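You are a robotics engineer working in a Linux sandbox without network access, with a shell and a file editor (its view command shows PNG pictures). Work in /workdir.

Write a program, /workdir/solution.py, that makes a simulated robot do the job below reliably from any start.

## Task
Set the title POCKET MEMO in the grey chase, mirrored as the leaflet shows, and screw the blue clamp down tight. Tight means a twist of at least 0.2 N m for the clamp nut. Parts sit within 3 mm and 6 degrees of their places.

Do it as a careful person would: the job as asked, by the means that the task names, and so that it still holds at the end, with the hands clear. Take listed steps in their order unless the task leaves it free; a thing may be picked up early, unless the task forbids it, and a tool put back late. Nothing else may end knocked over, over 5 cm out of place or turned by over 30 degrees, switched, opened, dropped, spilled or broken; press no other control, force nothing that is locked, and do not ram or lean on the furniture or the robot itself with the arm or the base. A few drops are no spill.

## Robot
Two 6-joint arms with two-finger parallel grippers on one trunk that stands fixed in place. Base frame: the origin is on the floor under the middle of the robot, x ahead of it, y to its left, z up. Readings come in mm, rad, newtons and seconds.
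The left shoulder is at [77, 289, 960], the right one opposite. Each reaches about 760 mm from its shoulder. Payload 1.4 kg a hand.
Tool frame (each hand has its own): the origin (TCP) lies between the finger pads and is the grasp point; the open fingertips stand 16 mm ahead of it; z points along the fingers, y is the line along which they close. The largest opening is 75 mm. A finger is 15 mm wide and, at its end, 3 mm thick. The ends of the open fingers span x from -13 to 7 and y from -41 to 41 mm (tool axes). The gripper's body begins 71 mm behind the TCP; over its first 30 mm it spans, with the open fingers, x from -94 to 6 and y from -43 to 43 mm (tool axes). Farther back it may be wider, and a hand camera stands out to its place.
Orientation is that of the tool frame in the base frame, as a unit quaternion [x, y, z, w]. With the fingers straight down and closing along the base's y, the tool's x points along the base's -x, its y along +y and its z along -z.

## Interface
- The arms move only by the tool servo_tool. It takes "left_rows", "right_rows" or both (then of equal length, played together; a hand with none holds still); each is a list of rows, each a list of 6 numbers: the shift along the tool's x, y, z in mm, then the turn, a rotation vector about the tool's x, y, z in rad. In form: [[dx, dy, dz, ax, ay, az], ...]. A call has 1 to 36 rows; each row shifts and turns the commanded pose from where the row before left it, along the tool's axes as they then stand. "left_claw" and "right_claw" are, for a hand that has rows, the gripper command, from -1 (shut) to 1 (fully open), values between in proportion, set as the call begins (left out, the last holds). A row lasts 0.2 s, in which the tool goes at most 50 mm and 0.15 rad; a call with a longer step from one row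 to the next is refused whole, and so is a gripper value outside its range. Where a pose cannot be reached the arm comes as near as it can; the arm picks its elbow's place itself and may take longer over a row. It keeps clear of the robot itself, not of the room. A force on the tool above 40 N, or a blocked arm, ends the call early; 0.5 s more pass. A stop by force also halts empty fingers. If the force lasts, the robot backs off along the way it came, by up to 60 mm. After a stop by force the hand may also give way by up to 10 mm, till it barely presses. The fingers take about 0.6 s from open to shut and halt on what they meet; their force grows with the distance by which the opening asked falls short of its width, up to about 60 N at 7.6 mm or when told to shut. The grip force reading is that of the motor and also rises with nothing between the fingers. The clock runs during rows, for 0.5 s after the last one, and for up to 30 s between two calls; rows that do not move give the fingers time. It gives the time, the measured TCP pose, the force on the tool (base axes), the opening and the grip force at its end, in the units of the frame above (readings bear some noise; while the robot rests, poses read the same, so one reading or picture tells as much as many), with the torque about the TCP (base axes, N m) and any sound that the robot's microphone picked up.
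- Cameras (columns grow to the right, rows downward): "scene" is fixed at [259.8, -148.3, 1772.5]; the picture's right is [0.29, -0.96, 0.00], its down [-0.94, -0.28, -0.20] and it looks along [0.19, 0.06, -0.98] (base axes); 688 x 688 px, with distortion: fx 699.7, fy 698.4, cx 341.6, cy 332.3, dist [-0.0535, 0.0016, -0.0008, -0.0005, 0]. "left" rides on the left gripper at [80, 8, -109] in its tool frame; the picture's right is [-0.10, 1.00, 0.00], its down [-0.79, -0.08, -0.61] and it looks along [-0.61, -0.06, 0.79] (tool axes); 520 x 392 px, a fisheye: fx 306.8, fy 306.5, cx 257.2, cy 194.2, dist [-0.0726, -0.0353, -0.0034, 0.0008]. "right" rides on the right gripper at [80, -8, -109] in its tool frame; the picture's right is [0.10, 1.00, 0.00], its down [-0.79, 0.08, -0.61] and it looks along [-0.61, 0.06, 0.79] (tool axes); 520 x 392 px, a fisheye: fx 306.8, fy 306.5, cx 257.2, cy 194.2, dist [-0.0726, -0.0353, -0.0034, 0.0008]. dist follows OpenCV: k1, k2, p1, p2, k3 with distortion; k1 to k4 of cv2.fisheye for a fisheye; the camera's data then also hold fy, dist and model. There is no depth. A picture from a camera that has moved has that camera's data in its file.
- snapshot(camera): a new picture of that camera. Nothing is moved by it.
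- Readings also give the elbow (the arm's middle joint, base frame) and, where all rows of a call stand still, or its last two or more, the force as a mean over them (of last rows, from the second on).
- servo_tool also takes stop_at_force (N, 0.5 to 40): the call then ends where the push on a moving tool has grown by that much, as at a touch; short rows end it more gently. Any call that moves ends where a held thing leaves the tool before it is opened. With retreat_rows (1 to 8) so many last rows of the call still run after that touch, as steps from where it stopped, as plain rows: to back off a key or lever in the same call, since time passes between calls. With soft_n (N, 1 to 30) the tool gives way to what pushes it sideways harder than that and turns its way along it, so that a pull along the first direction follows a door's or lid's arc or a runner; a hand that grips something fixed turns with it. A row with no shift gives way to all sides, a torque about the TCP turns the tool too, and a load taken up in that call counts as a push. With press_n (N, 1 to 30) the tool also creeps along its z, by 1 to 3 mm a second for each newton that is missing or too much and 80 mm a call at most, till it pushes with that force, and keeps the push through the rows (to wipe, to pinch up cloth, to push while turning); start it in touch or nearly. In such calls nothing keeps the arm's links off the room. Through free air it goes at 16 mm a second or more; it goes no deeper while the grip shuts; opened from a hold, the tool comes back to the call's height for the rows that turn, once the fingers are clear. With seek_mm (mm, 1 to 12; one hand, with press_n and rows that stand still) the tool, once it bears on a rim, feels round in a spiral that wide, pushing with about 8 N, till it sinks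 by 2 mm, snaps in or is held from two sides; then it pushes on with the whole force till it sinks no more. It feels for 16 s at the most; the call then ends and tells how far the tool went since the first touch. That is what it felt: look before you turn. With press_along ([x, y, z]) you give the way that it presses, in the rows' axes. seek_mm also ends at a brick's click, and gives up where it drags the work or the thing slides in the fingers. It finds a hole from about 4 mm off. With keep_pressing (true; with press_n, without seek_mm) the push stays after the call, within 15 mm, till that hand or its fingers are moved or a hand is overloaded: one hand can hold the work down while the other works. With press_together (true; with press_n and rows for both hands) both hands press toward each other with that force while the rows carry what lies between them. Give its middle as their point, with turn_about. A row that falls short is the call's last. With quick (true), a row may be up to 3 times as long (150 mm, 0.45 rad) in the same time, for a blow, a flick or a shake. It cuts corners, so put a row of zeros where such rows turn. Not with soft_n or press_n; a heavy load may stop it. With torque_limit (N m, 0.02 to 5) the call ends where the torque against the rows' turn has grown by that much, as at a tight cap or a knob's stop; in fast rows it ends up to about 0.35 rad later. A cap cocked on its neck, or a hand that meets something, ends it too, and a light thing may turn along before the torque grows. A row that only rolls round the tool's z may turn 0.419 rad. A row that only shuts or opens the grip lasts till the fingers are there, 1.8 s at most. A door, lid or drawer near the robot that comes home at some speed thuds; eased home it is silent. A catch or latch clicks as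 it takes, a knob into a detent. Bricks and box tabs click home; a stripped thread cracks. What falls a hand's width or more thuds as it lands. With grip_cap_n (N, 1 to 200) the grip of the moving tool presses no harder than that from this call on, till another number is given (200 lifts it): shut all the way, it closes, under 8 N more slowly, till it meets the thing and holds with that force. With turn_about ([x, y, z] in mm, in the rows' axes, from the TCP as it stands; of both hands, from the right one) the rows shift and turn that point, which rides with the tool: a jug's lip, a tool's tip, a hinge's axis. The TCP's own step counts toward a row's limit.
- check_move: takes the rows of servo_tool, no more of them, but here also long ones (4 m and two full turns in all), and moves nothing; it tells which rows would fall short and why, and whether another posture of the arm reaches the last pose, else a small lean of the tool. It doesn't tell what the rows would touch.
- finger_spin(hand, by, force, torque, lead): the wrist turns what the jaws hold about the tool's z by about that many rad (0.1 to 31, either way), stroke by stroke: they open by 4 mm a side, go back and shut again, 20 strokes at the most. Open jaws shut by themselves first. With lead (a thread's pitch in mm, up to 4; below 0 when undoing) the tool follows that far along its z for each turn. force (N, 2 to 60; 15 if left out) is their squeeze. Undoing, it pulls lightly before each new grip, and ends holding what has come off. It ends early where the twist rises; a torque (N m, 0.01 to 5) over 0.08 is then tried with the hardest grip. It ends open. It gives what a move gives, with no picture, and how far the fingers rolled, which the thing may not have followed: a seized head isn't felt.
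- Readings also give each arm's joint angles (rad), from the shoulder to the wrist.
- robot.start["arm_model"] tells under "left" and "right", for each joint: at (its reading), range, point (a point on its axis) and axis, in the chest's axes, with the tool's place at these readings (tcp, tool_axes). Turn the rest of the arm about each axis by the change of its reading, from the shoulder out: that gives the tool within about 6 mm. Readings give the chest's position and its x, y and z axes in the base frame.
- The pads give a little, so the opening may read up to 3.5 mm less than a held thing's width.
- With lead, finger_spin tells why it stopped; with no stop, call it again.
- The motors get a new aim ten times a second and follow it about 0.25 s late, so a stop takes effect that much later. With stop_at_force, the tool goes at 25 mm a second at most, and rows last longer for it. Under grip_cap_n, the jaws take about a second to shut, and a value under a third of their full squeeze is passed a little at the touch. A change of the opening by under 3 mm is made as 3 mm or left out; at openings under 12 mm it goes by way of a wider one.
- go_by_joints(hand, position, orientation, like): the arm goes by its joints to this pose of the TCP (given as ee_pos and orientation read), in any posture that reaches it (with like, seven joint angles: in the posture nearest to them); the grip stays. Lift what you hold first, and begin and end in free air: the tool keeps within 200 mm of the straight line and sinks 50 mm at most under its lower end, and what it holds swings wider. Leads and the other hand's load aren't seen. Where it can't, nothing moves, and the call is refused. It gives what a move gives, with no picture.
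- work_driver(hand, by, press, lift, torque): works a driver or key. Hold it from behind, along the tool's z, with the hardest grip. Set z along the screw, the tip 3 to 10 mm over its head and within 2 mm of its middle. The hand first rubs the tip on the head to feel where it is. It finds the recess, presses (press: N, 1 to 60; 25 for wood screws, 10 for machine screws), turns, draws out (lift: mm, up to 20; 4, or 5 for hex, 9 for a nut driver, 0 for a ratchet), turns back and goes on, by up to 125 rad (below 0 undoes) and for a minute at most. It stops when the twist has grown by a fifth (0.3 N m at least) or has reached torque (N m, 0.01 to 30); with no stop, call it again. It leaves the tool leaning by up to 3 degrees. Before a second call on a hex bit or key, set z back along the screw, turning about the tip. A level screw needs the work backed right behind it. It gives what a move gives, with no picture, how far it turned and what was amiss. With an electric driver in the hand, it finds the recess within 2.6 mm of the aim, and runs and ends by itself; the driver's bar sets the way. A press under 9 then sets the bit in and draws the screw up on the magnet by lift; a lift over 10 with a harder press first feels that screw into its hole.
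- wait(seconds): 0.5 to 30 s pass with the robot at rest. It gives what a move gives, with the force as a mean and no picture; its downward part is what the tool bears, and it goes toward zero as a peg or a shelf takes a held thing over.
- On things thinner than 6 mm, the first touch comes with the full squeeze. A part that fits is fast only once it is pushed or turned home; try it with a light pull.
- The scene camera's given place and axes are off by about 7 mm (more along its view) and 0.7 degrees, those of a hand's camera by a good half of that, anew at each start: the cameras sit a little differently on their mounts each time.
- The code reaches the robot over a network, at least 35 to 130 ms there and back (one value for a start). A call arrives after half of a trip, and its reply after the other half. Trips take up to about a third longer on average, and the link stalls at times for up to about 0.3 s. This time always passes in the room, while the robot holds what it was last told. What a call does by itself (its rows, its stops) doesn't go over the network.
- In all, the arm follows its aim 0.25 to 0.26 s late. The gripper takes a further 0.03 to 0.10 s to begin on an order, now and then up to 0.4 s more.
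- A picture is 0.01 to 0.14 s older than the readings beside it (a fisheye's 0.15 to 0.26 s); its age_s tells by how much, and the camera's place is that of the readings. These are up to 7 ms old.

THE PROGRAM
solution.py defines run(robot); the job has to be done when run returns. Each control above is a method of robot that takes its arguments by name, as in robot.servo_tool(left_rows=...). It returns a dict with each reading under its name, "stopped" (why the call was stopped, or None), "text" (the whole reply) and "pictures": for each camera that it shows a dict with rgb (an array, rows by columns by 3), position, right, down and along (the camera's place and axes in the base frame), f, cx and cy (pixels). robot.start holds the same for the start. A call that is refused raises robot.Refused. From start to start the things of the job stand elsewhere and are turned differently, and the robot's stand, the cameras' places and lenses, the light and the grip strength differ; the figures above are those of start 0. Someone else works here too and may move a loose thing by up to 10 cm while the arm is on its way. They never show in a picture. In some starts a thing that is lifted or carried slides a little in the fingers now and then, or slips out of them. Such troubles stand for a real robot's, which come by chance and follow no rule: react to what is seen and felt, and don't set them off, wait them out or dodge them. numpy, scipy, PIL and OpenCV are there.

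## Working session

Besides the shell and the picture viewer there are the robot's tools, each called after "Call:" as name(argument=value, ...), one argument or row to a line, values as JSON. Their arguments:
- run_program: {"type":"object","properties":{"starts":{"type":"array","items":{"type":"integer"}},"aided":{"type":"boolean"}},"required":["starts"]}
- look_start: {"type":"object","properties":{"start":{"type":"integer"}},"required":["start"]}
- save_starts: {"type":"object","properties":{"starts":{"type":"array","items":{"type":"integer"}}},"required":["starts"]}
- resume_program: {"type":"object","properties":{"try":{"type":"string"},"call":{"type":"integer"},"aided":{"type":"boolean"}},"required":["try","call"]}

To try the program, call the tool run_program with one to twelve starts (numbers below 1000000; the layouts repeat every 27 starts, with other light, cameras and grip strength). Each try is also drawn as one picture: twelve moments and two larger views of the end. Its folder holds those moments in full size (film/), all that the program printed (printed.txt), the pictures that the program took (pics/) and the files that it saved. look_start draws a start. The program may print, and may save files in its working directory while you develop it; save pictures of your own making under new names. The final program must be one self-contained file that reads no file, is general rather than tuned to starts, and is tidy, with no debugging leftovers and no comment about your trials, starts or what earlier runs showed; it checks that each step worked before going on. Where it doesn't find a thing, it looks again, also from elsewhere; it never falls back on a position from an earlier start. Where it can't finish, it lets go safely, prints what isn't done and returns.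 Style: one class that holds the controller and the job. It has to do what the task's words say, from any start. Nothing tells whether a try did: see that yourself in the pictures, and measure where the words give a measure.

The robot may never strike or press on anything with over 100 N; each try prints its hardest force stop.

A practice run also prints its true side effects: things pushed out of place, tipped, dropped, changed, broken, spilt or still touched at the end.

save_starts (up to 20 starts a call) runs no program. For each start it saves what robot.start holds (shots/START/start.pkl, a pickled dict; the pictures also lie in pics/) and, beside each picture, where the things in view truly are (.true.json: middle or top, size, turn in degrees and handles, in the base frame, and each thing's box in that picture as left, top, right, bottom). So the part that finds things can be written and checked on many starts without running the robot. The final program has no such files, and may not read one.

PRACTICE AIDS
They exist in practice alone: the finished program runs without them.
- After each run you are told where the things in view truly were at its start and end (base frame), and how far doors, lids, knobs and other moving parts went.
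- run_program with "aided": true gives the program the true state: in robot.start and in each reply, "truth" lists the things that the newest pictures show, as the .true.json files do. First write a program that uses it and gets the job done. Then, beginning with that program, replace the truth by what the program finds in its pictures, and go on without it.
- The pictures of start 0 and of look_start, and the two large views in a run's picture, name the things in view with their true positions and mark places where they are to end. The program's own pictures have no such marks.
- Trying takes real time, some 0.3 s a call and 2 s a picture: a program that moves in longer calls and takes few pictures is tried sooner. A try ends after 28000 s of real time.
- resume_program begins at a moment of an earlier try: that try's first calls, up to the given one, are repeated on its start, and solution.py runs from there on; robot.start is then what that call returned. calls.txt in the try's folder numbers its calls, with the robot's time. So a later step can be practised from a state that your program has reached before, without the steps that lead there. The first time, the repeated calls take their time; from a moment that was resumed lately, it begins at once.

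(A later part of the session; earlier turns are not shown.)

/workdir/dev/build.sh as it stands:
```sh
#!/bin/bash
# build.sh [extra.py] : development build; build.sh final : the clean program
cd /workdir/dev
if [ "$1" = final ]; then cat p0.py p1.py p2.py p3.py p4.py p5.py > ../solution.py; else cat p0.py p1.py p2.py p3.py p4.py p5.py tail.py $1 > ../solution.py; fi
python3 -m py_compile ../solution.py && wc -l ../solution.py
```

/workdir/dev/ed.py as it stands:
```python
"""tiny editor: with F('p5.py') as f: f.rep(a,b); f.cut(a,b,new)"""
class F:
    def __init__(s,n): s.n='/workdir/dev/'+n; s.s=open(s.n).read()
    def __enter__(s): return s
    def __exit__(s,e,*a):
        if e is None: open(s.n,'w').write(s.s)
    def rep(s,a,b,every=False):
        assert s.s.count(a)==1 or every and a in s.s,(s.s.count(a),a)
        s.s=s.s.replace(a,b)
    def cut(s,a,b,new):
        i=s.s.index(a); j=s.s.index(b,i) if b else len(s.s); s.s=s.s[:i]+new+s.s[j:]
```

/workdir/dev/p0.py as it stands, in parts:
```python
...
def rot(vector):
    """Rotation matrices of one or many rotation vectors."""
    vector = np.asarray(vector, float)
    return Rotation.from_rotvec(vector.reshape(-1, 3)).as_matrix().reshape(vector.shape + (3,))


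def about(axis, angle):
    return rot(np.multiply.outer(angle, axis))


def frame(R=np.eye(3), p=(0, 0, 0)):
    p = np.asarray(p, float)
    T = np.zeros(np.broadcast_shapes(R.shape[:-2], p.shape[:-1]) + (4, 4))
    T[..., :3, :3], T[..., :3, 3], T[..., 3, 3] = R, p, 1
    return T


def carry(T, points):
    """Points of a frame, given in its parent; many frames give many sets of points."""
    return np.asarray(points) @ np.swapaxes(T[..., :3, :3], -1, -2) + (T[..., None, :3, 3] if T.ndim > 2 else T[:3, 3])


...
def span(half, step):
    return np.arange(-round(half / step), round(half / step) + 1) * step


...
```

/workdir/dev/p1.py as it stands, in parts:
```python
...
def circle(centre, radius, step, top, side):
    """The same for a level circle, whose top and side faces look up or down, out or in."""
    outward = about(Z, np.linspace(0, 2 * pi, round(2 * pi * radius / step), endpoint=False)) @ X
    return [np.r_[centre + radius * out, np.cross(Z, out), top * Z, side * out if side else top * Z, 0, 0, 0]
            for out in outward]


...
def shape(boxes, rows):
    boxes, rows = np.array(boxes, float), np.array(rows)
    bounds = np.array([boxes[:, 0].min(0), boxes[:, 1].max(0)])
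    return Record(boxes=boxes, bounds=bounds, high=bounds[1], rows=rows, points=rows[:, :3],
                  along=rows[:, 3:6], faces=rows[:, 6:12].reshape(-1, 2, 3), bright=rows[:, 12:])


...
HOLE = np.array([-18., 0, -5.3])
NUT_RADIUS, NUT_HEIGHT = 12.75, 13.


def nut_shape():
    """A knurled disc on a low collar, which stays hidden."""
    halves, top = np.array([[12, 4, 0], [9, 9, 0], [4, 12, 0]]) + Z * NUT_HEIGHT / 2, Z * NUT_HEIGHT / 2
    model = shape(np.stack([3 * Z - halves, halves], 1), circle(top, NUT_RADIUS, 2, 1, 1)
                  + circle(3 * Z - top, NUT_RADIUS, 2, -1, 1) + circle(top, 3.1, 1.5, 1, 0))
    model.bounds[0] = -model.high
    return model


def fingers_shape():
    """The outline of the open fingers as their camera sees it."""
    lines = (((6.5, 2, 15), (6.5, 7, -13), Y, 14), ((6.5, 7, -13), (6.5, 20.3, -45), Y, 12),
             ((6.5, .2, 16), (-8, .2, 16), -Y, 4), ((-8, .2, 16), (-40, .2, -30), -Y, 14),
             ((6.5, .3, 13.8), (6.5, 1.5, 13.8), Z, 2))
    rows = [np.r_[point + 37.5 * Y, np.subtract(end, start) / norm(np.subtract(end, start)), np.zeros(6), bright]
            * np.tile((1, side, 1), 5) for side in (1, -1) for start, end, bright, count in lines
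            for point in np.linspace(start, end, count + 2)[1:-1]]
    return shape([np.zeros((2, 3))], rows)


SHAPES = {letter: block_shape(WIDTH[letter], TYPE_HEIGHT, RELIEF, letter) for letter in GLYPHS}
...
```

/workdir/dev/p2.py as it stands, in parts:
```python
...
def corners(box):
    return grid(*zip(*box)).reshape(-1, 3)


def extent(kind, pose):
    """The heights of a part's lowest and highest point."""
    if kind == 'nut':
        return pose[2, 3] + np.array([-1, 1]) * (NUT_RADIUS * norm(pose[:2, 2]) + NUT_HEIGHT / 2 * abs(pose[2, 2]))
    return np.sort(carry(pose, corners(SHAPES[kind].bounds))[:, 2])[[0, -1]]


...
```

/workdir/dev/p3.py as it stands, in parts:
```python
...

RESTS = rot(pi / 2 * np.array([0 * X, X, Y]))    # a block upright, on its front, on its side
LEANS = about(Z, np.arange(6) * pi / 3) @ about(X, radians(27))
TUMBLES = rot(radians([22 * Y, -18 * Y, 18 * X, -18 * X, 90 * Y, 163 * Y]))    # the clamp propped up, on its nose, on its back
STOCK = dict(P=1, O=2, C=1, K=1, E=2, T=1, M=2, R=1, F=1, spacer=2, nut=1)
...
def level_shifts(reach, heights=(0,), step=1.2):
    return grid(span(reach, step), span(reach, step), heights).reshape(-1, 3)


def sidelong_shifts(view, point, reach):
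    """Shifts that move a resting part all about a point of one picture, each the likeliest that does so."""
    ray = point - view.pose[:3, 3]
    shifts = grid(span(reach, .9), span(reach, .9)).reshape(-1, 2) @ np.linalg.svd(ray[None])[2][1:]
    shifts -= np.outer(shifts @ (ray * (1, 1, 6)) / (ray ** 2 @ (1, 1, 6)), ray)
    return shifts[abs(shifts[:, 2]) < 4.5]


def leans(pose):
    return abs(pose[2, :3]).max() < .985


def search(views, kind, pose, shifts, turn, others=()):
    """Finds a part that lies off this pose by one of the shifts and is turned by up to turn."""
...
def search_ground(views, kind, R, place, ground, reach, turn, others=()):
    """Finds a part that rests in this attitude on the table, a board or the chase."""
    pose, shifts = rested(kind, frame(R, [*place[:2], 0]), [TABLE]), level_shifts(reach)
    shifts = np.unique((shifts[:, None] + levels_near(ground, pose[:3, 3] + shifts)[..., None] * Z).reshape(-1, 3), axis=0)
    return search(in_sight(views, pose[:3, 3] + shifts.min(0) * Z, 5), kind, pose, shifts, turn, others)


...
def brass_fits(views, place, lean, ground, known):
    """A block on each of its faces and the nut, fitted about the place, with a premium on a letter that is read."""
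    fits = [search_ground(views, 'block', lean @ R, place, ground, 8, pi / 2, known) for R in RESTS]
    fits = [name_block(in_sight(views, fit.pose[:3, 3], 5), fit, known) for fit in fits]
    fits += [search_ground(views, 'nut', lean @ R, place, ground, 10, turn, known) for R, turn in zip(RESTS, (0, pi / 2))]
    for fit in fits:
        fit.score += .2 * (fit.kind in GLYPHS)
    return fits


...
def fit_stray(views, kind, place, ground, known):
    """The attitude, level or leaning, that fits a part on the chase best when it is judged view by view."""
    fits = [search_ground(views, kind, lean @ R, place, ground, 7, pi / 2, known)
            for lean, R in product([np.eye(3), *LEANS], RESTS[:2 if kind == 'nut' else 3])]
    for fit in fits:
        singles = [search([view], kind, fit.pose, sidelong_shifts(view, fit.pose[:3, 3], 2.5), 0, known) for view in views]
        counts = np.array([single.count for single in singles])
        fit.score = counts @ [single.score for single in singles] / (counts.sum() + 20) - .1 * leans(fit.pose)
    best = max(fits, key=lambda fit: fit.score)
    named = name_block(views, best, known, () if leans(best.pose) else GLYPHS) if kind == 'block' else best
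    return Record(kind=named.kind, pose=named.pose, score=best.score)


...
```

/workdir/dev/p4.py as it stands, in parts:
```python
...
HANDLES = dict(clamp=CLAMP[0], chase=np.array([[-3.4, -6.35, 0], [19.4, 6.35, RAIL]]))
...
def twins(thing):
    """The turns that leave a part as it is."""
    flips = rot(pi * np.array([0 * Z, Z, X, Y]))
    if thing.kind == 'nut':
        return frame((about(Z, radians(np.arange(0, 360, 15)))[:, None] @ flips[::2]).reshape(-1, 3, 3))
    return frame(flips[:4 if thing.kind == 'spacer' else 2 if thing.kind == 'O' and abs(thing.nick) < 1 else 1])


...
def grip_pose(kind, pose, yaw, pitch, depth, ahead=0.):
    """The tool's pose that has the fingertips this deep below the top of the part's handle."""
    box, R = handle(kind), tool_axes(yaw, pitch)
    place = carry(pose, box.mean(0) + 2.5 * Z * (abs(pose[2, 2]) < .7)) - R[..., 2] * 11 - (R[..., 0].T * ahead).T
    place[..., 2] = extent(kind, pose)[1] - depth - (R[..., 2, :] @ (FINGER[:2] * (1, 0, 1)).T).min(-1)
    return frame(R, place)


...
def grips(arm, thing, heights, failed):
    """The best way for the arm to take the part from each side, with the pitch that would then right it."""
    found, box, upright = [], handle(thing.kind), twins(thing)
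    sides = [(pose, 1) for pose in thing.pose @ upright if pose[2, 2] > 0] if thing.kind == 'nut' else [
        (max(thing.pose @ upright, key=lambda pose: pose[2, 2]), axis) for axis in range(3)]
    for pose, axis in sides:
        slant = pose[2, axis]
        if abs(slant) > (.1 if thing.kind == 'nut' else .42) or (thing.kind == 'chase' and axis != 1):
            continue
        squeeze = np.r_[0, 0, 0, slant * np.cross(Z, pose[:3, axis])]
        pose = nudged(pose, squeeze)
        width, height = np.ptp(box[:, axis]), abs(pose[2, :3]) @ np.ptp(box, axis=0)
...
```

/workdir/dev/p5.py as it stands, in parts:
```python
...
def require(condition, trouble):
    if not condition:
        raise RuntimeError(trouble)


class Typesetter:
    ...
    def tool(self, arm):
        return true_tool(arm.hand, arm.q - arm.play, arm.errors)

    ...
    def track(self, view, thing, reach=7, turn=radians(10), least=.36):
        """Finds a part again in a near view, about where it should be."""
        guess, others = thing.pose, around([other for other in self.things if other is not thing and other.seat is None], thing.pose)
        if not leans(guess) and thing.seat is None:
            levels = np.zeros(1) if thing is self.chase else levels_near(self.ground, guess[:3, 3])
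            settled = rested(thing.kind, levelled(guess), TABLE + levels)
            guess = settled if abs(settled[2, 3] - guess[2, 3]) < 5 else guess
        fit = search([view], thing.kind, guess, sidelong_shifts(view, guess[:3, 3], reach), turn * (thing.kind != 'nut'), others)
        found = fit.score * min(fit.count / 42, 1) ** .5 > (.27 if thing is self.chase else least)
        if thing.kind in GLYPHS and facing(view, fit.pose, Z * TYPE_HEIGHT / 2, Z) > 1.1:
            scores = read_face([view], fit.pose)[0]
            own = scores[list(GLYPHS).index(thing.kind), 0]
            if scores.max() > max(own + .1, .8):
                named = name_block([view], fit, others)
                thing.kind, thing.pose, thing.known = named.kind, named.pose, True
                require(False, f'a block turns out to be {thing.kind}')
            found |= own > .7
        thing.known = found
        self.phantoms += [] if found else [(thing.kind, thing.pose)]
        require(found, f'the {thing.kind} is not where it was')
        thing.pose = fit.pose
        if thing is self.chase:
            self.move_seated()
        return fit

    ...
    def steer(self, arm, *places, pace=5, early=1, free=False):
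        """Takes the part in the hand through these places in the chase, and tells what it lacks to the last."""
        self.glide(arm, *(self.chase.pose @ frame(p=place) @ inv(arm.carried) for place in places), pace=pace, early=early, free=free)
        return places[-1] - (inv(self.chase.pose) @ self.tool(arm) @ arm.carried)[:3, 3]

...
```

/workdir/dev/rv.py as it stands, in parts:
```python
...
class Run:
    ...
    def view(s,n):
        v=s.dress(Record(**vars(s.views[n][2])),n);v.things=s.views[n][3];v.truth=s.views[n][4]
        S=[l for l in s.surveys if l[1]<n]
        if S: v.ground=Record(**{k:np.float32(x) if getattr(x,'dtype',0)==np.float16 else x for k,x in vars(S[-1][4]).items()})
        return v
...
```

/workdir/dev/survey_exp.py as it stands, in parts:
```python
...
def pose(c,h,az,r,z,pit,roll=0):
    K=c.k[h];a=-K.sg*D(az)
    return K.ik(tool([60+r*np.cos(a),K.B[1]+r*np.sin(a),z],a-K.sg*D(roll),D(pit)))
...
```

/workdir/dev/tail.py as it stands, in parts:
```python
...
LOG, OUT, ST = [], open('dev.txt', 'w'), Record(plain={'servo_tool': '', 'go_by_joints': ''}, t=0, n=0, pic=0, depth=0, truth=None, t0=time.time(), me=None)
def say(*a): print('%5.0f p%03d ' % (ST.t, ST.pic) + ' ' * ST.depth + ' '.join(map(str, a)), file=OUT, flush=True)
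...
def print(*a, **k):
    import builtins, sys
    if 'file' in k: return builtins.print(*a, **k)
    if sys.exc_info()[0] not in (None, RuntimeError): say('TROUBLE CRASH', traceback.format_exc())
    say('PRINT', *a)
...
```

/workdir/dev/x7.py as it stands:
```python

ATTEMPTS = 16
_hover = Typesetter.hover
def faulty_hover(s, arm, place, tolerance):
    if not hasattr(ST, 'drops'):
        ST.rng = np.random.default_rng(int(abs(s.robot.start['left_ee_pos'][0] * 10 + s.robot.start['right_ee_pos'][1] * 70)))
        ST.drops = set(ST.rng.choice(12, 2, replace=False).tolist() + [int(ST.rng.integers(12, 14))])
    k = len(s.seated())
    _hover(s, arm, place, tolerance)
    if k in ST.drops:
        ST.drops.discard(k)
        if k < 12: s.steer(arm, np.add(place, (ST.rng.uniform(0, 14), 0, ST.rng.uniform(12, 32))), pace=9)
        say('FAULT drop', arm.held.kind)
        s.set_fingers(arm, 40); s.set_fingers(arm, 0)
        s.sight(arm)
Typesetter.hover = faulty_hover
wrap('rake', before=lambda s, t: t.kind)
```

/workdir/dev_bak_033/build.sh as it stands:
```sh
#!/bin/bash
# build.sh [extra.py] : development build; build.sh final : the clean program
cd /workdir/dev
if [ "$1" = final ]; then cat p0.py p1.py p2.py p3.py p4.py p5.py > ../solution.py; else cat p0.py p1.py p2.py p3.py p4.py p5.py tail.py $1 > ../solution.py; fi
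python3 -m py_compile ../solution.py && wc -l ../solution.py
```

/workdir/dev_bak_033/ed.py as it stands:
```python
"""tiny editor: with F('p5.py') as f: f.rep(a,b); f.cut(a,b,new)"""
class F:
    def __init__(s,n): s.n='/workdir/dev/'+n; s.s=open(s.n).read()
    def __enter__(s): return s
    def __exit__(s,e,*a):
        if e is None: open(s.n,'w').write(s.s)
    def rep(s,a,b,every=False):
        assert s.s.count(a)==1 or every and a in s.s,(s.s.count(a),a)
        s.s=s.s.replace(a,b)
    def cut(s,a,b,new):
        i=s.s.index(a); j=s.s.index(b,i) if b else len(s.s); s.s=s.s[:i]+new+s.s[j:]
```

View /workdir/v/r.png

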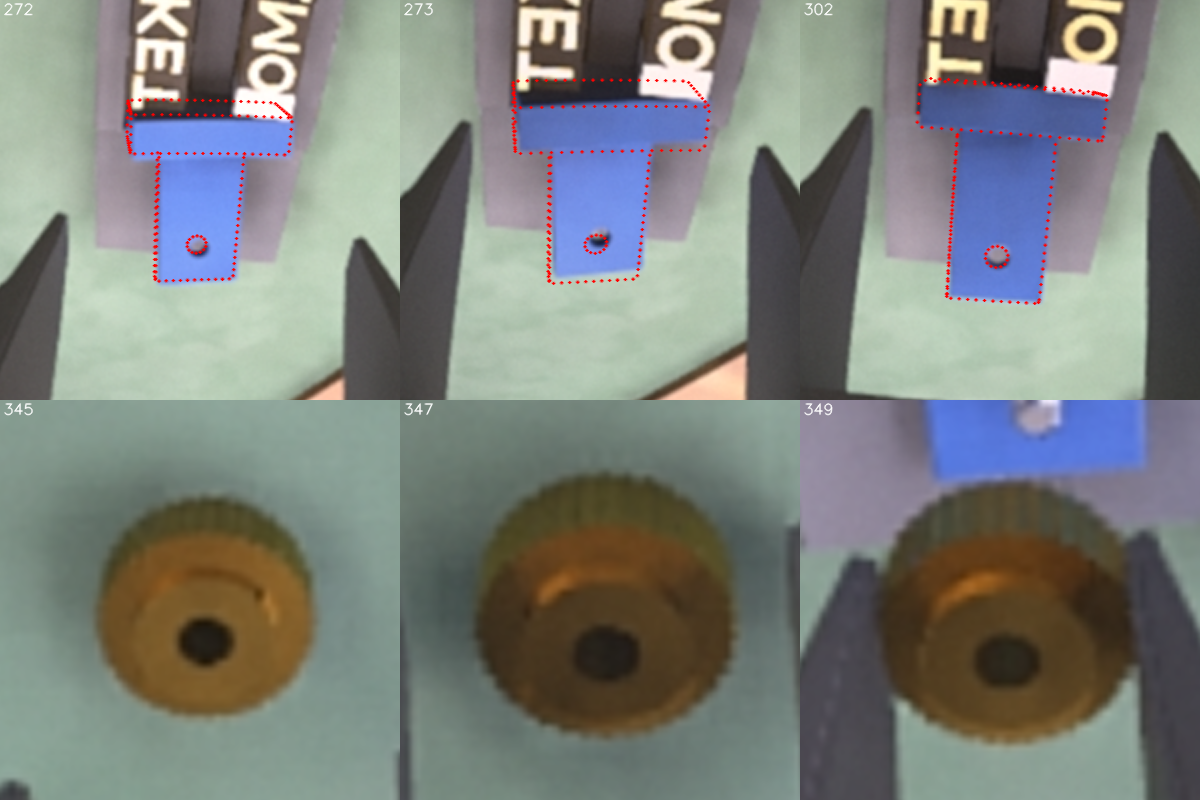

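```bash
cd /workdir/dev; cat mkres.py; python3 - <<'EOF'
from ed import F
with F('p1.py') as f:
    f.cut('def nut_shape():','def fingers_shape','''def nut_shape():
    """A knurled disc on a low collar, which shows only from below."""
    halves, top = np.array([[12, 4, 0], [9, 9, 0], [4, 12, 0]]) + Z * NUT_HEIGHT / 2, Z * NUT_HEIGHT / 2
    rims = circle(top, NUT_RADIUS, 2, 1, 1) + circle(3 * Z - top, NUT_RADIUS, 2, -1, 1) + circle(-top, COLLAR, 2, -1, 0)
    model = shape(np.stack([3 * Z - halves, halves], 1), rims + circle(top, 3.1, 1.5, 1, 0) + circle(-top, 3.1, 1.5, -1, 0))
    model.bounds[0] = -model.high
    return model


''')
    f.rep("NUT_RADIUS, NUT_HEIGHT = 12.75, 13.","NUT_RADIUS, NUT_HEIGHT, COLLAR = 12.75, 13., 8.3")
with F('p2.py') as f:
    f.rep("""    return np.sort(carry(pose, corners(SHAPES[kind].bounds))[:, 2])[[0, -1]]
""","""    boxes = SHAPES[kind].boxes if kind == 'clamp' else [SHAPES[kind].bounds]
    return np.sort(carry(pose, np.vstack([corners(box) for box in boxes]))[:, 2])[[0, -1]]
""")
with F('p3.py') as f:
    f.rep("RESTS = rot(pi / 2 * np.array([0 * X, X, Y]))    # a block upright, on its front, on its side\n",
          "RESTS = rot(pi / 2 * np.array([0 * X, X, Y]))    # a block upright, on its front, on its side\nNUT_RESTS = ((RESTS[0], 0), (RESTS[1], pi), (about(X, pi), 0))    # each with the turn that matters in it\n")
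    f.rep("for R, turn in zip(RESTS, (0, pi / 2))]","for R, turn in NUT_RESTS]")
    f.rep("""    fits = [search_ground(views, kind, lean @ R, place, ground, 7, pi / 2, known)
            for lean, R in product([np.eye(3), *LEANS], RESTS[:2 if kind == 'nut' else 3])]
""","""    rests = NUT_RESTS if kind == 'nut' else [(R, pi / 2) for R in RESTS]
    fits = [search_ground(views, kind, lean @ R, place, ground, 7, turn, known)
            for lean, (R, turn) in product([np.eye(3), *LEANS], rests)]
    fits += [search(views, kind, frame(R, place), level_shifts(7, span(8, 2)), turn, known) for R, turn in rests]
""")
with F('p4.py') as f:
    f.rep("""    flips = rot(pi * np.array([0 * Z, Z, X, Y]))
    if thing.kind == 'nut':
        return frame((about(Z, radians(np.arange(0, 360, 15)))[:, None] @ flips[::2]).reshape(-1, 3, 3))
""","""    if thing.kind == 'nut':
        return frame(about(Z, radians(np.arange(0, 360, 15))))
    flips = rot(pi * np.array([0 * Z, Z, X, Y]))
""")
    f.rep("    place[..., 2] = extent(kind, pose)[1] - depth","    top = carry(pose, corners(box))[:, 2].max() if kind in HANDLES else extent(kind, pose)[1]\n    place[..., 2] = top - depth")
    f.rep("for pose in thing.pose @ upright if pose[2, 2] > 0] if","for pose in thing.pose @ upright] if")
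with F('p5.py') as f:
    f.rep("""        fit = search([view], thing.kind, guess, sidelong_shifts(view, guess[:3, 3], reach), turn * (thing.kind != 'nut'), others)
""","""        shifts = sidelong_shifts(view, guess[:3, 3], reach)
        fit = search([view], thing.kind, guess, shifts, turn * (thing.kind != 'nut' or abs(guess[2, 2]) < .7), others)
        if thing.kind == 'nut':
            flipped = search([view], 'nut', fit.pose @ frame(about(X, pi)), shifts, 0, others)
            if flipped.score > max(fit.score + .12, .5):
                thing.pose, thing.known = flipped.pose, True
                require(False, 'the nut lies the other way up')
""")
EOF
cat > t5.py <<'EOF'
from rv import *
def both(v,th):
    out=[]
    for P in (np.eye(4),frame(about(X,pi))):
        f=search([v],'nut',th.pose@P,sidelong_shifts(v,th.pose[:3,3],6),0,[]);out.append('%.2f/%d'%(f.score,f.count))
    return ' '.join(out)
for name in ['036_start232']+[os.path.basename(d) for d in sorted(glob.glob('/workdir/runs/03[135]_*')) if os.path.exists(d+'/log.pkl')]:
    R=Run(name);res=[]
    for n,F in R.fits.items():
        for f in F:
            if f.kind=='nut' and n in R.views and R.views[n][2].arm.held is None:
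                v=R.view(n);t=[t['tilt'] for t in v.truth or [] if t['name']=='clamp nut']
                res.append('t%s %s'%(t[0] if t else '?',both(v,f)))
    print(name,' | '.join(res[:7]))
EOF
python3 t5.py
```

```text
"""mkres.py RUN PIC : writes x5.py that restores the state after picture PIC (a confirm picture or a survey's end)"""
from rv import *
import zlib,base64
R=Run(sys.argv[1]);n=int(sys.argv[2])
nxt=R.views[n+1][3]
S=[l for l in R.surveys if l[1]<=n][-1]
arms={a.hand:a for a in S[5]}
for k in range(S[1]+1,n+1): a=R.views[k][2].arm;arms[a.hand]=a
blob=base64.b64encode(zlib.compress(pickle.dumps((nxt,S[4],list(arms.values())))))
open('x5.py','w').write('''
import zlib, base64
def DEV(me):
    things, ground, arms = pickle.loads(zlib.decompress(base64.b64decode(%r)))
    me.things, me.chase, me.surveys = things, things[0], 1
    me.ground = Record(**{k: np.float64(x) if getattr(x, 'dtype', 0) == np.float16 else x for k, x in vars(ground).items()}); me.ground.chase = me.chase
    for t in me.seated(): t.seat = frame(p=t.seat[:3, 3])
    model_chase(me.seated())
    for arm, old in zip(me.arms, arms):
        for k in ('errors', 'learnt', 'doubt', 'mount', 'given', 'green', 'leads'): setattr(arm, k, getattr(old, k))
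    me.setter = min(me.arms, key=lambda arm: awkwardness(arm, me.chase.pose))
    real = Typesetter.survey
    def skip(s): Typesetter.survey = real
    Typesetter.survey = skip
    me.work()
'''%blob)
036_start232 t0 0.86/72 0.49/98 | t0 0.81/72 0.46/98 | t0 0.84/72 0.40/98 | t0 0.77/71 0.45/97 | t0 0.66/71 0.39/97 | t180 0.44/71 0.65/97 | t180 0.46/71 0.65/97
031_start10 t0 0.78/71 0.43/97 | t0 0.66/71 0.37/97 | t0 0.87/71 0.41/97 | t0 0.77/71 0.43/97 | t0 0.83/71 0.48/97
031_start12 t37 0.76/59 0.52/79 | t37 0.70/70 0.44/95 | t0 0.78/70 0.52/96 | t0 0.81/71 0.50/97 | t0 0.63/71 0.37/97 | t0 0.85/71 0.48/97 | t0 0.86/71 0.50/97
031_start17 t0 0.69/71 0.40/97 | t0 0.63/71 0.39/97 | t0 0.85/71 0.45/97 | t0 0.68/71 0.36/97 | t0 0.82/71 0.45/97
031_start22 
031_start24 t0 0.85/71 0.39/97 | t0 0.54/71 0.22/97 | t0 0.52/71 0.25/97 | t0 0.84/71 0.40/97 | t0 0.88/71 0.42/97 | t0 0.75/71 0.37/97
031_start25 t0 0.81/72 0.39/98 | t0 0.77/72 0.43/98 | t0 0.80/72 0.35/98 | t0 0.68/71 0.37/97 | t0 0.68/71 0.35/97 | t0 0.62/71 0.28/97 | t0 0.81/71 0.44/97
031_start26 t0 0.87/71 0.43/97 | t0 0.70/72 0.44/98 | t0 0.75/72 0.45/98 | t0 0.81/72 0.44/98 | t0 0.77/71 0.47/97 | t0 0.63/71 0.35/97 | t0 0.84/71 0.43/97
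031_start4 
031_start5 t0 0.72/71 0.38/97 | t0 0.76/71 0.39/97 | t0 0.72/71 0.39/97 | t0 0.74/71 0.45/98 | t0 0.81/71 0.43/97 | t0 0.63/72 0.47/98
031_start7 t0 0.74/71 0.41/97 | t0 0.74/71 0.40/97 | t0 0.80/71 0.41/97 | t0 0.87/71 0.43/97 | t0 0.64/71 0.36/97
033_start164 t0 0.77/71 0.39/97 | t0 0.64/71 0.27/97 | t0 0.87/71 0.41/97 | t0 0.78/71 0.42/97 | t0 0.41/71 0.36/97 | t0 0.83/71 0.48/97
033_start168 t0 0.82/71 0.47/97 | t0 0.60/71 0.28/97 | t0 0.76/71 0.43/97 | t0 0.86/71 0.45/97 | t0 0.70/71 0.43/97
033_start170 t0 0.73/72 0.32/98 | t0 0.70/71 0.40/97 | t0 0.86/71 0.43/97 | t0 0.81/71 0.48/97 | t0 0.56/71 0.31/97 | t0 0.85/71 0.50/97 | t0 0.68/71 0.42/97
033_start171 t0 0.70/72 0.36/98 | t0 0.48/72 0.29/98 | t0 0.79/72 0.35/98 | t0 0.86/71 0.50/97 | t0 0.73/71 0.40/97 | t0 0.83/71 0.41/97 | t0 0.88/71 0.43/97
033_start173 
033_start182 t0 0.70/72 0.34/98 | t0 0.70/72 0.54/97 | t0 0.70/71 0.30/97 | t0 0.80/71 0.43/97 | t0 0.76/71 0.39/97 | t0 0.86/71 0.44/97 | t0 0.89/71 0.45/97
033_start183 t0 0.80/71 0.44/97 | t0 0.54/71 0.27/97 | t0 0.77/71 0.45/97 | t0 0.81/71 0.43/97 | t0 0.61/71 0.30/97 | t0 0.89/71 0.50/97 | t0 0.77/71 0.40/97
033_start185 
035_start217 
035_start220 t0 0.73/72 0.47/98 | t0 0.65/72 0.54/98 | t0 0.72/72 0.51/98 | t0 0.72/72 0.39/98 | t0 0.84/71 0.43/97 | t0 0.67/71 0.36/97 | t0 0.87/71 0.46/97
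035_start222 
035_start224 t0 0.71/71 0.34/97 | t0 0.69/71 0.34/97 | t0 0.64/71 0.33/97 | t0 0.87/71 0.47/97 | t0 0.72/71 0.41/97 | t0 0.75/71 0.47/97
035_start229 t0 0.79/71 0.50/97 | t0 0.57/71 0.43/97 | t0 0.84/71 0.42/97 | t0 0.79/71 0.46/97 | t0 0.80/71 0.48/97
035_start230 t0 0.73/72 0.46/98 | t0 0.66/72 0.40/98 | t0 0.68/72 0.37/98 | t0 0.70/71 0.44/97 | t0 0.60/71 0.33/97 | t0 0.52/71 0.26/97 | t0 0.57/71 0.28/97
```

```bash
cd /workdir/dev; cat > t6.py <<'EOF'
from rv import *
R=Run('036_start232');V=[(R.view(n),f) for n,F in R.fits.items() for f in F if f.kind=='nut' and 344<n<700 and R.views[n][2].arm.held is None][:8]
for COLLAR in (7.5,8,8.3,8.6,9):
    SHAPES['nut']=nut_shape();print(COLLAR,[round(float(search([v],'nut',f.pose@frame(about(X,pi)),sidelong_shifts(v,f.pose[:3,3],6),0,[]).score),2) for v,f in V])
EOF
python3 t6.py; python3 - <<'EOF'
from ed import F
with F('x7.py') as f:
    f.rep("ST.drops = set(ST.rng.choice(12, 2, replace=False).tolist() + [int(ST.rng.integers(12, 14))])","ST.drops = {12, 13}")
    f.rep("ATTEMPTS = 16","ATTEMPTS = 13")
    f.rep("        say('FAULT drop'","        else: s.steer(arm, np.add(place, (*ST.rng.uniform(-7, 7, 2), ST.rng.uniform(25, 55))), pace=9)\n        say('FAULT drop'")
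EOF
./build.sh x7.py
```

```text
7.5 [0.65, 0.65, 0.57, 0.67, 0.59, 0.56, 0.67, 0.65]
8 [0.65, 0.65, 0.57, 0.67, 0.59, 0.56, 0.67, 0.65]
8.3 [0.65, 0.65, 0.57, 0.67, 0.59, 0.56, 0.67, 0.65]
8.6 [0.65, 0.65, 0.57, 0.67, 0.59, 0.56, 0.67, 0.65]
9 [0.65, 0.65, 0.57, 0.67, 0.59, 0.56, 0.67, 0.65]
2334 ../solution.py
```

```bash
cd /workdir/dev; sed -i "s/    SHAPES\['nut'\]=nut_shape()/    nut_shape.__globals__['COLLAR']=COLLAR;SHAPES['nut']=nut_shape()/; s/(7.5,8,8.3,8.6,9)/(7,7.5,8,8.3,8.6,9)/" t6.py; python3 t6.py
```

```text
7 [0.57, 0.59, 0.48, 0.62, 0.55, 0.48, 0.6, 0.57]
7.5 [0.57, 0.58, 0.47, 0.6, 0.54, 0.47, 0.59, 0.55]
8 [0.61, 0.62, 0.5, 0.64, 0.56, 0.5, 0.65, 0.59]
8.3 [0.65, 0.65, 0.57, 0.67, 0.59, 0.56, 0.67, 0.65]
8.6 [0.61, 0.62, 0.54, 0.65, 0.57, 0.52, 0.61, 0.61]
9 [0.56, 0.56, 0.46, 0.6, 0.53, 0.47, 0.58, 0.54]
```

Call:
run_program(
  starts=[234,237,240,241,242,244],
  aided=true,
)

```text
start 234: the program ran to its end; ended at 1727 s after 1074 calls; force stops 0; side effects: none; picture: runs/037_start234/film.png
truly, at the start (base frame, mm): type chase middle [468.0, -81.0, 755.0], turned -94.0 degrees; letter p block middle [637.0, 51.0, 752.0], turned -103.0 degrees; letter o block middle [498.0, -418.0, 752.0], turned -38.0 degrees; letter c block middle [367.0, 17.0, 752.0], turned -11.0 degrees; letter k block middle [560.0, 22.0, 752.0], turned 49.0 degrees; letter e block middle [370.0, -101.0, 752.0], turned 175.0 degrees; letter t block middle [376.0, 116.0, 752.0], turned 151.0 degrees; type spacer middle [514.0, -251.0, 758.0], turned 0.0 degrees; letter m block middle [316.0, 110.0, 752.0], turned 140.0 degrees; letter e block middle [399.0, -174.0, 752.0], turned -153.0 degrees; letter m block middle [344.0,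 -251.0, 752.0], turned 177.0 degrees; letter o block middle [389.0, -20.0, 752.0], turned 159.0 degrees; type spacer middle [324.0, -362.0, 750.0], turned -110.0 degrees; line clamp middle [580.0, -97.0, 750.0], turned -11.0 degrees; clamp nut middle [464.0, -256.0, 754.0], turned 176.0 degrees; letter r block middle [495.0, 130.0, 760.0], turned -90.0 degrees
truly, at the end (base frame, mm): type chase middle [379.0, -109.0, 755.0], turned -149.0 degrees; letter p block middle [331.0, -155.0, 766.0], turned -149.0 degrees; letter o block middle [361.0, -101.0, 766.0], turned -149.0 degrees; letter c block middle [354.0, -142.0, 766.0], turned -149.0 degrees; letter k block middle [365.0, -135.0, 766.0], turned -149.0 degrees; letter e block middle [376.0, -129.0, 766.0], turned -149.0 degrees; letter t block middle [386.0, -123.0, 766.0], turned -149.0 degrees; type spacer middle [371.0, -95.0, 764.0], turned 31.0 degrees; letter m block middle [348.0, -108.0, 766.0], turned -149.0 degrees; letter e block middle [337.0, -116.0, 766.0], turned -149.0 degrees; letter m block middle [325.0, -123.0, 766.0], turned -149.0 degrees; letter o block middle [342.0, -149.0, 766.0], turned -149.0 degrees; type spacer middle [314.0, -129.0, 764.0], turned -149.0 degrees; line clamp middle [412.0, -89.0, 764.0], turned -149.0 degrees; clamp nut middle [427.0, -80.0, 765.0], turned -77.0 degrees; eraser middle [270.0, 483.0, 754.0], turned -90.0 degrees

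start 237: the program ran to its end; ended at 1787 s after 1150 calls; force stops 0; side effects: none; picture: runs/037_start237/film.png
truly, at the start (base frame, mm): type chase middle [465.0, 26.0, 755.0], turned -90.0 degrees; letter p block middle [525.0, -81.0, 752.0], turned -162.0 degrees; letter o block middle [652.0, -93.0, 752.0], turned 35.0 degrees; letter c block middle [340.0, -100.0, 752.0], turned 115.0 degrees; letter k block middle [640.0, 214.0, 752.0], turned -46.0 degrees; letter e block middle [547.0, 18.0, 752.0], turned 67.0 degrees; letter t block middle [360.0, 152.0, 752.0], turned -92.0 degrees; type spacer middle [366.0, -54.0, 750.0], turned 63.0 degrees; letter m block middle [597.0, -48.0, 752.0], turned 104.0 degrees; letter e block middle [463.0, -292.0, 752.0], turned 129.0 degrees; letter m block middle [387.0, 8.0, 752.0], turned 73.0 degrees; letter o block middle [654.0, 46.0, 752.0], turned 134.0 degrees; type spacer middle [504.0, -276.0, 750.0], turned -94.0 degrees; line clamp middle [570.0, 85.0, 750.0], turned 42.0 degrees; clamp nut middle [335.0, 33.0, 746.0], turned 22.0 degrees; letter f block middle [447.0, -218.0, 760.0], turned -90.0 degrees
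truly, at the end (base frame, mm): type chase middle [373.0, 115.0, 755.0], turned 160.0 degrees; letter p block middle [307.0, 122.0, 766.0], turned 160.0 degrees; letter o block middle [319.0, 117.0, 766.0], turned 160.0 degrees; letter c block middle [332.0, 113.0, 766.0], turned 160.0 degrees; letter k block middle [344.0, 108.0, 766.0], turned 160.0 degrees; letter e block middle [341.0, 143.0, 766.0], turned 160.0 degrees; letter t block middle [367.0, 100.0, 766.0], turned 160.0 degrees; type spacer middle [316.0, 152.0, 764.0], turned 160.0 degrees; letter m block middle [354.0, 139.0, 766.0], turned 160.0 degrees; letter e block middle [356.0, 105.0, 766.0], turned 160.0 degrees; letter m block middle [328.0, 148.0, 766.0], turned 160.0 degrees; letter o block middle [368.0, 134.0, 766.0], turned 161.0 degrees; type spacer middle [379.0, 130.0, 764.0], turned -19.0 degrees; line clamp middle [409.0, 102.0, 764.0], turned 160.0 degrees; clamp nut middle [426.0, 96.0, 765.0], turned -74.0 degrees; paste cloth middle [450.0, 453.0, 760.0], its own corners [[384.0, 474.0, 745.0], [372.0, 359.0, 745.0], [479.0, 369.0, 746.0], [527.0, 489.0, 747.0]], 40% lying open

start 240: the program ran to its end; ended at 2306 s after 1464 calls; force stops 0; side effects: none; picture: runs/037_start240/film.png
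truly, at the start (base frame, mm): type chase middle [402.0, -28.0, 755.0], turned -174.0 degrees; letter p block middle [304.0, -164.0, 752.0], turned 37.0 degrees; letter o block middle [394.0, 112.0, 752.0], turned -164.0 degrees; letter c block middle [519.0, -51.0, 752.0], turned 154.0 degrees; letter k block middle [396.0, 46.0, 752.0], turned -148.0 degrees; letter e block middle [624.0, -32.0, 752.0], turned 9.0 degrees; letter t block middle [684.0, 178.0, 752.0], turned -166.0 degrees; type spacer middle [516.0, 306.0, 758.0], turned 24.0 degrees; letter m block middle [447.0, 324.0, 748.0], turned 22.0 degrees; letter e block middle [291.0, 134.0, 752.0], turned -79.0 degrees; letter m block middle [586.0, -62.0, 752.0], turned -107.0 degrees; letter o block middle [349.0, 206.0, 752.0], turned -152.0 degrees; type spacer middle [467.0, -327.0, 750.0], turned 166.0 degrees; line clamp middle [498.0, 61.0, 750.0], turned 2.0 degrees; clamp nut middle [291.0, -101.0, 746.0], turned -178.0 degrees; letter f block middle [447.0, -218.0, 760.0], turned -90.0 degrees
truly, at the end (base frame, mm): type chase middle [316.0, 23.0, 755.0], turned 145.0 degrees; letter p block middle [254.0, 48.0, 766.0], turned 145.0 degrees; letter o block middle [316.0, 42.0, 766.0], turned 145.0 degrees; letter c block middle [276.0, 33.0, 766.0], turned 145.0 degrees; letter k block middle [287.0, 25.0, 766.0], turned 145.0 degrees; letter e block middle [293.0, 59.0, 766.0], turned 145.0 degrees; letter t block middle [307.0, 11.0, 766.0], turned 144.0 degrees; type spacer middle [271.0, 74.0, 764.0], turned -35.0 degrees; letter m block middle [304.0, 51.0, 766.0], turned 145.0 degrees; letter e block middle [297.0, 18.0, 766.0], turned 144.0 degrees; letter m block middle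 [282.0, 67.0, 766.0], turned 145.0 degrees; letter o block middle [264.0, 40.0, 766.0], turned 145.0 degrees; type spacer middle [326.0, 36.0, 764.0], turned -35.0 degrees; line clamp middle [347.0, 1.0, 764.0], turned 144.0 degrees; clamp nut middle [362.0, -9.0, 765.0], turned -168.0 degrees; paste cloth middle [450.0, 453.0, 760.0], its own corners [[384.0, 475.0, 745.0], [372.0, 359.0, 745.0], [480.0, 369.0, 746.0], [527.0, 489.0, 747.0]], 40% lying open

start 241: the program ran to its end; ended at 1883 s after 1157 calls; force stops 0; side effects: none; picture: runs/037_start241/film.png
truly, at the start (base frame, mm): type chase middle [449.0, 109.0, 755.0], turned -134.0 degrees; letter p block middle [639.0, -147.0, 752.0], turned -109.0 degrees; letter o block middle [564.0, 182.0, 752.0], turned -18.0 degrees; letter c block middle [606.0, 162.0, 752.0], turned -164.0 degrees; letter k block middle [548.0, 403.0, 760.0], turned 24.0 degrees; letter e block middle [463.0, 421.0, 746.0], turned -107.0 degrees; letter t block middle [546.0, 228.0, 746.0], turned 77.0 degrees; type spacer middle [542.0, 334.0, 758.0], turned -65.0 degrees; letter m block middle [657.0, 149.0, 752.0], turned 98.0 degrees; letter e block middle [369.0, -181.0, 752.0], turned -61.0 degrees; letter m block middle [344.0, -57.0, 752.0], turned -122.0 degrees; letter o block middle [631.0, 115.0, 752.0], turned -108.0 degrees; type spacer middle [597.0, 68.0, 750.0], turned -137.0 degrees; line clamp middle [633.0, -59.0, 750.0], turned -1.0 degrees; clamp nut middle [459.0, -47.0, 754.0], turned 101.0 degrees; letter r block middle [495.0, 330.0, 760.0], turned -90.0 degrees
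truly, at the end (base frame, mm): type chase middle [399.0, 152.0, 755.0], turned 157.0 degrees; letter p block middle [334.0, 164.0, 766.0], turned 156.0 degrees; letter o block middle [345.0, 158.0, 766.0], turned 156.0 degrees; letter c block middle [358.0, 153.0, 766.0], turned 156.0 degrees; letter k block middle [370.0, 148.0, 766.0], turned 156.0 degrees; letter e block middle [369.0, 183.0, 766.0], turned 157.0 degrees; letter t block middle [392.0, 138.0, 766.0], turned 157.0 degrees; type spacer middle [345.0, 193.0, 764.0], turned 157.0 degrees; letter m block middle [382.0, 177.0, 766.0], turned 157.0 degrees; letter e block middle [381.0, 143.0, 766.0], turned 156.0 degrees; letter m block middle [356.0, 188.0, 766.0], turned 157.0 degrees; letter o block middle [395.0, 171.0, 766.0], turned 157.0 degrees; type spacer middle [406.0, 166.0, 764.0], turned -23.0 degrees; line clamp middle [434.0, 137.0, 764.0], turned 156.0 degrees; clamp nut middle [451.0, 130.0, 765.0], turned 139.0 degrees; paste cloth middle [450.0, 553.0, 760.0], its own corners [[384.0, 575.0, 745.0], [372.0, 459.0, 745.0], [480.0, 469.0, 746.0], [527.0, 589.0, 747.0]], 40% lying open

start 242: the program ran to its end; ended at 2751 s after 1875 calls; force stops 0; side effects: none; picture: runs/037_start242/film.png
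truly, at the start (base frame, mm): type chase middle [407.0, 28.0, 755.0], turned 166.0 degrees; letter p block middle [597.0, -24.0, 752.0], turned -39.0 degrees; letter o block middle [357.0, -245.0, 752.0], turned -37.0 degrees; letter c block middle [663.0, -181.0, 752.0], turned 176.0 degrees; letter k block middle [531.0, 171.0, 760.0], turned 151.0 degrees; letter e block middle [610.0, 143.0, 752.0], turned 177.0 degrees; letter t block middle [605.0, 188.0, 746.0], turned 157.0 degrees; type spacer middle [520.0, -28.0, 750.0], turned -88.0 degrees; letter m block middle [314.0, -92.0, 752.0], turned -114.0 degrees; letter e block middle [386.0, -54.0, 752.0], turned -111.0 degrees; letter m block middle [519.0, -337.0, 752.0], turned -25.0 degrees; letter o block middle [523.0, 15.0, 752.0], turned -135.0 degrees; type spacer middle [246.0, 23.0, 750.0], turned -124.0 degrees; line clamp middle [538.0, -75.0, 750.0], turned 1.0 degrees; clamp nut middle [464.0, -96.0, 746.0], turned 179.0 degrees; letter r block middle [495.0, 180.0, 760.0], turned -90.0 degrees
truly, at the end (base frame, mm): type chase middle [353.0, 62.0, 755.0], turned 141.0 degrees; letter p block middle [293.0, 92.0, 766.0], turned 141.0 degrees; letter o block middle [303.0, 83.0, 766.0], turned 141.0 degrees; letter c block middle [313.0, 75.0, 766.0], turned 141.0 degrees; letter k block middle [324.0, 66.0, 766.0], turned 141.0 degrees; letter e block middle [332.0, 100.0, 766.0], turned 141.0 degrees; letter t block middle [342.0, 51.0, 766.0], turned 141.0 degrees; type spacer middle [364.0, 74.0, 764.0], turned 141.0 degrees; letter m block middle [322.0, 108.0, 766.0], turned 141.0 degrees; letter e block middle [333.0, 59.0, 766.0], turned 141.0 degrees; letter m block middle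 [343.0, 91.0, 766.0], turned 141.0 degrees; letter o block middle [355.0, 82.0, 766.0], turned 141.0 degrees; type spacer middle [312.0, 117.0, 764.0], turned -39.0 degrees; line clamp middle [384.0, 38.0, 764.0], turned 141.0 degrees; clamp nut middle [487.0, 60.0, 746.0], turned 63.0 degrees; paste cloth middle [450.0, 403.0, 760.0], its own corners [[384.0, 424.0, 745.0], [372.0, 309.0, 745.0], [479.0, 319.0, 746.0], [527.0, 439.0, 747.0]], 40% lying open

start 244: the program ran to its end; ended at 1635 s after 1038 calls; force stops 0; side effects: none; picture: runs/037_start244/film.png
truly, at the start (base frame, mm): type chase middle [465.0, 76.0, 755.0], turned -90.0 degrees; letter p block middle [365.0, -81.0, 752.0], turned 108.0 degrees; letter o block middle [288.0, 88.0, 752.0], turned 180.0 degrees; letter c block middle [486.0, -64.0, 760.0], turned -114.0 degrees; letter k block middle [510.0, 292.0, 760.0], turned -151.0 degrees; letter e block middle [564.0, -9.0, 752.0], turned -169.0 degrees; letter t block middle [411.0, 244.0, 760.0], turned 125.0 degrees; type spacer middle [590.0, 79.0, 750.0], turned -55.0 degrees; letter m block middle [584.0, 237.0, 752.0], turned 164.0 degrees; letter e block middle [441.0, -243.0, 752.0], turned -67.0 degrees; letter m block middle [647.0, 106.0, 752.0], turned 87.0 degrees; letter o block middle [583.0, 147.0, 752.0], turned 65.0 degrees; type spacer middle [603.0, 114.0, 750.0], turned -67.0 degrees; line clamp middle [381.0, 28.0, 750.0], turned -175.0 degrees; clamp nut middle [638.0, -53.0, 746.0], turned 10.0 degrees; letter f block middle [447.0, -168.0, 760.0], turned -90.0 degrees
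truly, at the end (base frame, mm): type chase middle [309.0, -43.0, 755.0], turned -134.0 degrees; letter p block middle [275.0, -101.0, 766.0], turned -134.0 degrees; letter o block middle [284.0, -92.0, 766.0], turned -134.0 degrees; letter c block middle [294.0, -82.0, 766.0], turned -134.0 degrees; letter k block middle [303.0, -72.0, 766.0], turned -134.0 degrees; letter e block middle [270.0, -61.0, 766.0], turned -134.0 degrees; letter t block middle [320.0, -55.0, 766.0], turned -134.0 degrees; letter m block middle [260.0, -71.0, 766.0], turned -134.0 degrees; letter e block middle [312.0, -63.0, 766.0], turned -134.0 degrees; letter m block middle [280.0, -51.0, 766.0], turned -134.0 degrees; letter o block middle [290.0, -40.0, 766.0], turned -134.0 degrees; type spacer middle [298.0, -32.0, 764.0], turned -134.0 degrees; line clamp middle [336.0, -15.0, 764.0], turned -134.0 degrees; clamp nut middle [348.0, -3.0, 765.0], turned 159.0 degrees; paste cloth middle [450.0, 503.0, 760.0], its own corners [[384.0, 524.0, 745.0], [372.0, 409.0, 745.0], [479.0, 419.0, 746.0], [527.0, 539.0, 747.0]], 40% lying open; drip tray middle [445.0, 501.0, 749.0], turned -90.0 degrees
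```

```bash
cd /workdir/runs; cat > /workdir/dev/s <<'EOF'
#!/bin/bash
# s RUN : one line of troubles a start
for d in /workdir/runs/$1_*; do echo -n "== ${d##*_start}: "; grep "TROUBLE\|FAULT\|END\|rake\|PRINT The\|PRINT Not" $d/dev.txt | cut -c1-110 | sed -E 's/ lastfit.*//; s/^ *[0-9]+ //; s/ +/ /g; s/TROUBLE //; s/ \[array.*//; s/stopped in (row [0-9]+).*left the tool.*/SLIP \1/; s/PRINT The title.*/OK/; s/ the / /g' | tr '\n' ';' | cut -c1-${W:-900}; echo; done
EOF
chmod +x /workdir/dev/s; /workdir/dev/s 037
```

```text
== 234: p133 FAULT drop clamp;p134 clamp has slipped out of fingers;p161 no clamp is in sight;p206 FAULT drop nut;p207 nut has slipped out of fingers;p265 OK;p265 END real 1848 s cpu 240 calls 1074;

== 237: p171 FAULT drop clamp;p172 clamp has slipped out of fingers;p217 FAULT drop nut;p218 nut has slipped out of fingers;p272 OK;p272 END real 1872 s cpu 198 calls 1150;

== 240: p114 block is not where it was;p142 block is not where it was;p210 FAULT drop clamp;p211 clamp has slipped out of fingers;p238 no clamp is in sight;p267 fingers have missed clamp;p301 SLIP row 8;p339 FAULT drop nut;p340 nut has slipped out of fingers;p397 OK;p397 END real 2395 s cpu 426 calls 1464;

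== 241: p167 FAULT drop clamp;p168 clamp has slipped out of fingers;p212 FAULT drop nut;p213 nut has slipped out of fingers;p275 OK;p275 END real 1876 s cpu 204 calls 1157;

== 242: p031 SLIP row 14;p107 no T is in sight;p134 no T is in sight;p161 no T is in sight;p233 SLIP row 8;p261 block is not where it was;p288 no E is in sight;p315 no E is in sight;p405 SLIP row 9;p442 SLIP row 8;p473 FAULT drop clamp;p474 clamp has slipped out of fingers;p524 FAULT drop nut;p525 nut has slipped out of fingers;p553 nut lies other way up;p553 PRINT Not done: setting nut, tightening nut;p553 END real 2732 s cpu 702 calls 1875;

== 244: p150 FAULT drop clamp;p151 clamp has slipped out of fingers;p202 FAULT drop nut;p203 nut has slipped out of fingers;p244 OK;p244 END real 1638 s cpu 163 calls 1038;
```

```bash
cd /workdir/dev; cat tsurvey.py; cat > t7.py <<'EOF'
"""t7.py RUN : per survey, true parts that are missed and found parts that are not true"""
from rv import *
for name in sys.argv[1:]:
    R=Run(name)
    for i,l in enumerate(R.surveys):
        truth={}
        for n in range(l[1]-23,l[1]+1):
            for t in R.views[n][4] or []:
                if 'centre' in t and t['name'].split()[0] in('letter','clamp','line') or t['name']=='type spacer': truth[(t['name'],round(t['centre'][0]/4),round(t['centre'][1]/4))]=t
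        things=l[3][1:];T=list(truth.values())
        miss={'%s%s t%d'%(t['name'].replace('letter ','').replace(' block',''),np.int32(t['centre']).tolist(),t['tilt']) for t in T if all(norm(np.array(t['centre'][:2])-x.pose[:2,3])>7 for x in things)}
        ph=['%s%s%s'%(x.kind,np.int32(x.pose[:3,3]).tolist(),'L' if leans(x.pose) else '') for x in things if all(norm(np.array(t['centre'][:2])-x.pose[:2,3])>7 for t in T)]
        if miss or ph: print(name,i,'p%d'%l[1],'MISS',sorted(miss),'PHANTOM',ph)
EOF
python3 t7.py 037_start242 037_start240
```

```text
"""re-runs the finders on logged first surveys: tsurvey.py run..."""
from rv import *
import time
def kind_of(u):
    w=u['name'].split();return w[1].upper() if w[0]=='letter' else w[1]
for name in sys.argv[1:]:
    t0=time.time()
    d=glob.glob('/workdir/runs/'+name)[-1]
    if os.path.exists(d+'/ov.pkl') and int(name[:3])<16: V,_,tr,_=pickle.load(open(d+'/ov.pkl','rb'))
    else:
        V=Run(d).survey(0)[0];tr=list({(u['name'],tuple(u['centre'])):u for v in V for u in v.truth if 'centre' in u and u['name'].split()[0] in('letter','type','line','clamp') and 'board' not in u['name']}.values())
    for v in V: v.ground=None
    model_chase([]);s=Typesetter.__new__(Typesetter);s.things,s.chase,s.phantoms=[],None,[];s.find_all(V,[]);out=''
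    for t in s.things:
        c=[u for u in tr if norm(np.array(u['centre'][:2])-t.pose[:2,3])<10]
        if not c: out+=' ?%s%s'%(t.kind,t.pose[:2,3].round());continue
        u=c[0];tr=[x for x in tr if x not in c];up=np.degrees(np.arccos(t.pose[2,2]));dy=wrapped(np.degrees(heading(t.pose[:3,0]))-u['yaw'],180 if t.kind in('O','spacer') else 360)
        if t.kind!=kind_of(u) or abs(up-u['tilt'])>10 or (u['tilt']<5 and t.kind!='nut' and abs(dy)>6): out+=' [%s t%d->%s t%d]'%(kind_of(u),u['tilt'],t.kind,up)
    print(name,'%.0fs'%(time.time()-t0),len(s.things),out,'MISS',[kind_of(u) for u in tr],flush=True)
037_start242 1 p58 MISS ['t[605, 188, 746] t90'] PHANTOM []
037_start242 2 p134 MISS ['t[605, 188, 746] t90'] PHANTOM []
037_start242 3 p161 MISS ['t[605, 188, 746] t90'] PHANTOM []
037_start242 5 p260 MISS ['e[626, 144, 746] t90'] PHANTOM ['block[277, 592, 749]']
037_start242 6 p288 MISS ['e[626, 144, 746] t90'] PHANTOM []
037_start242 7 p315 MISS ['e[626, 144, 746] t90'] PHANTOM []
037_start240 3 p238 MISS ['line clamp[352, 3, 776] t19'] PHANTOM []
```

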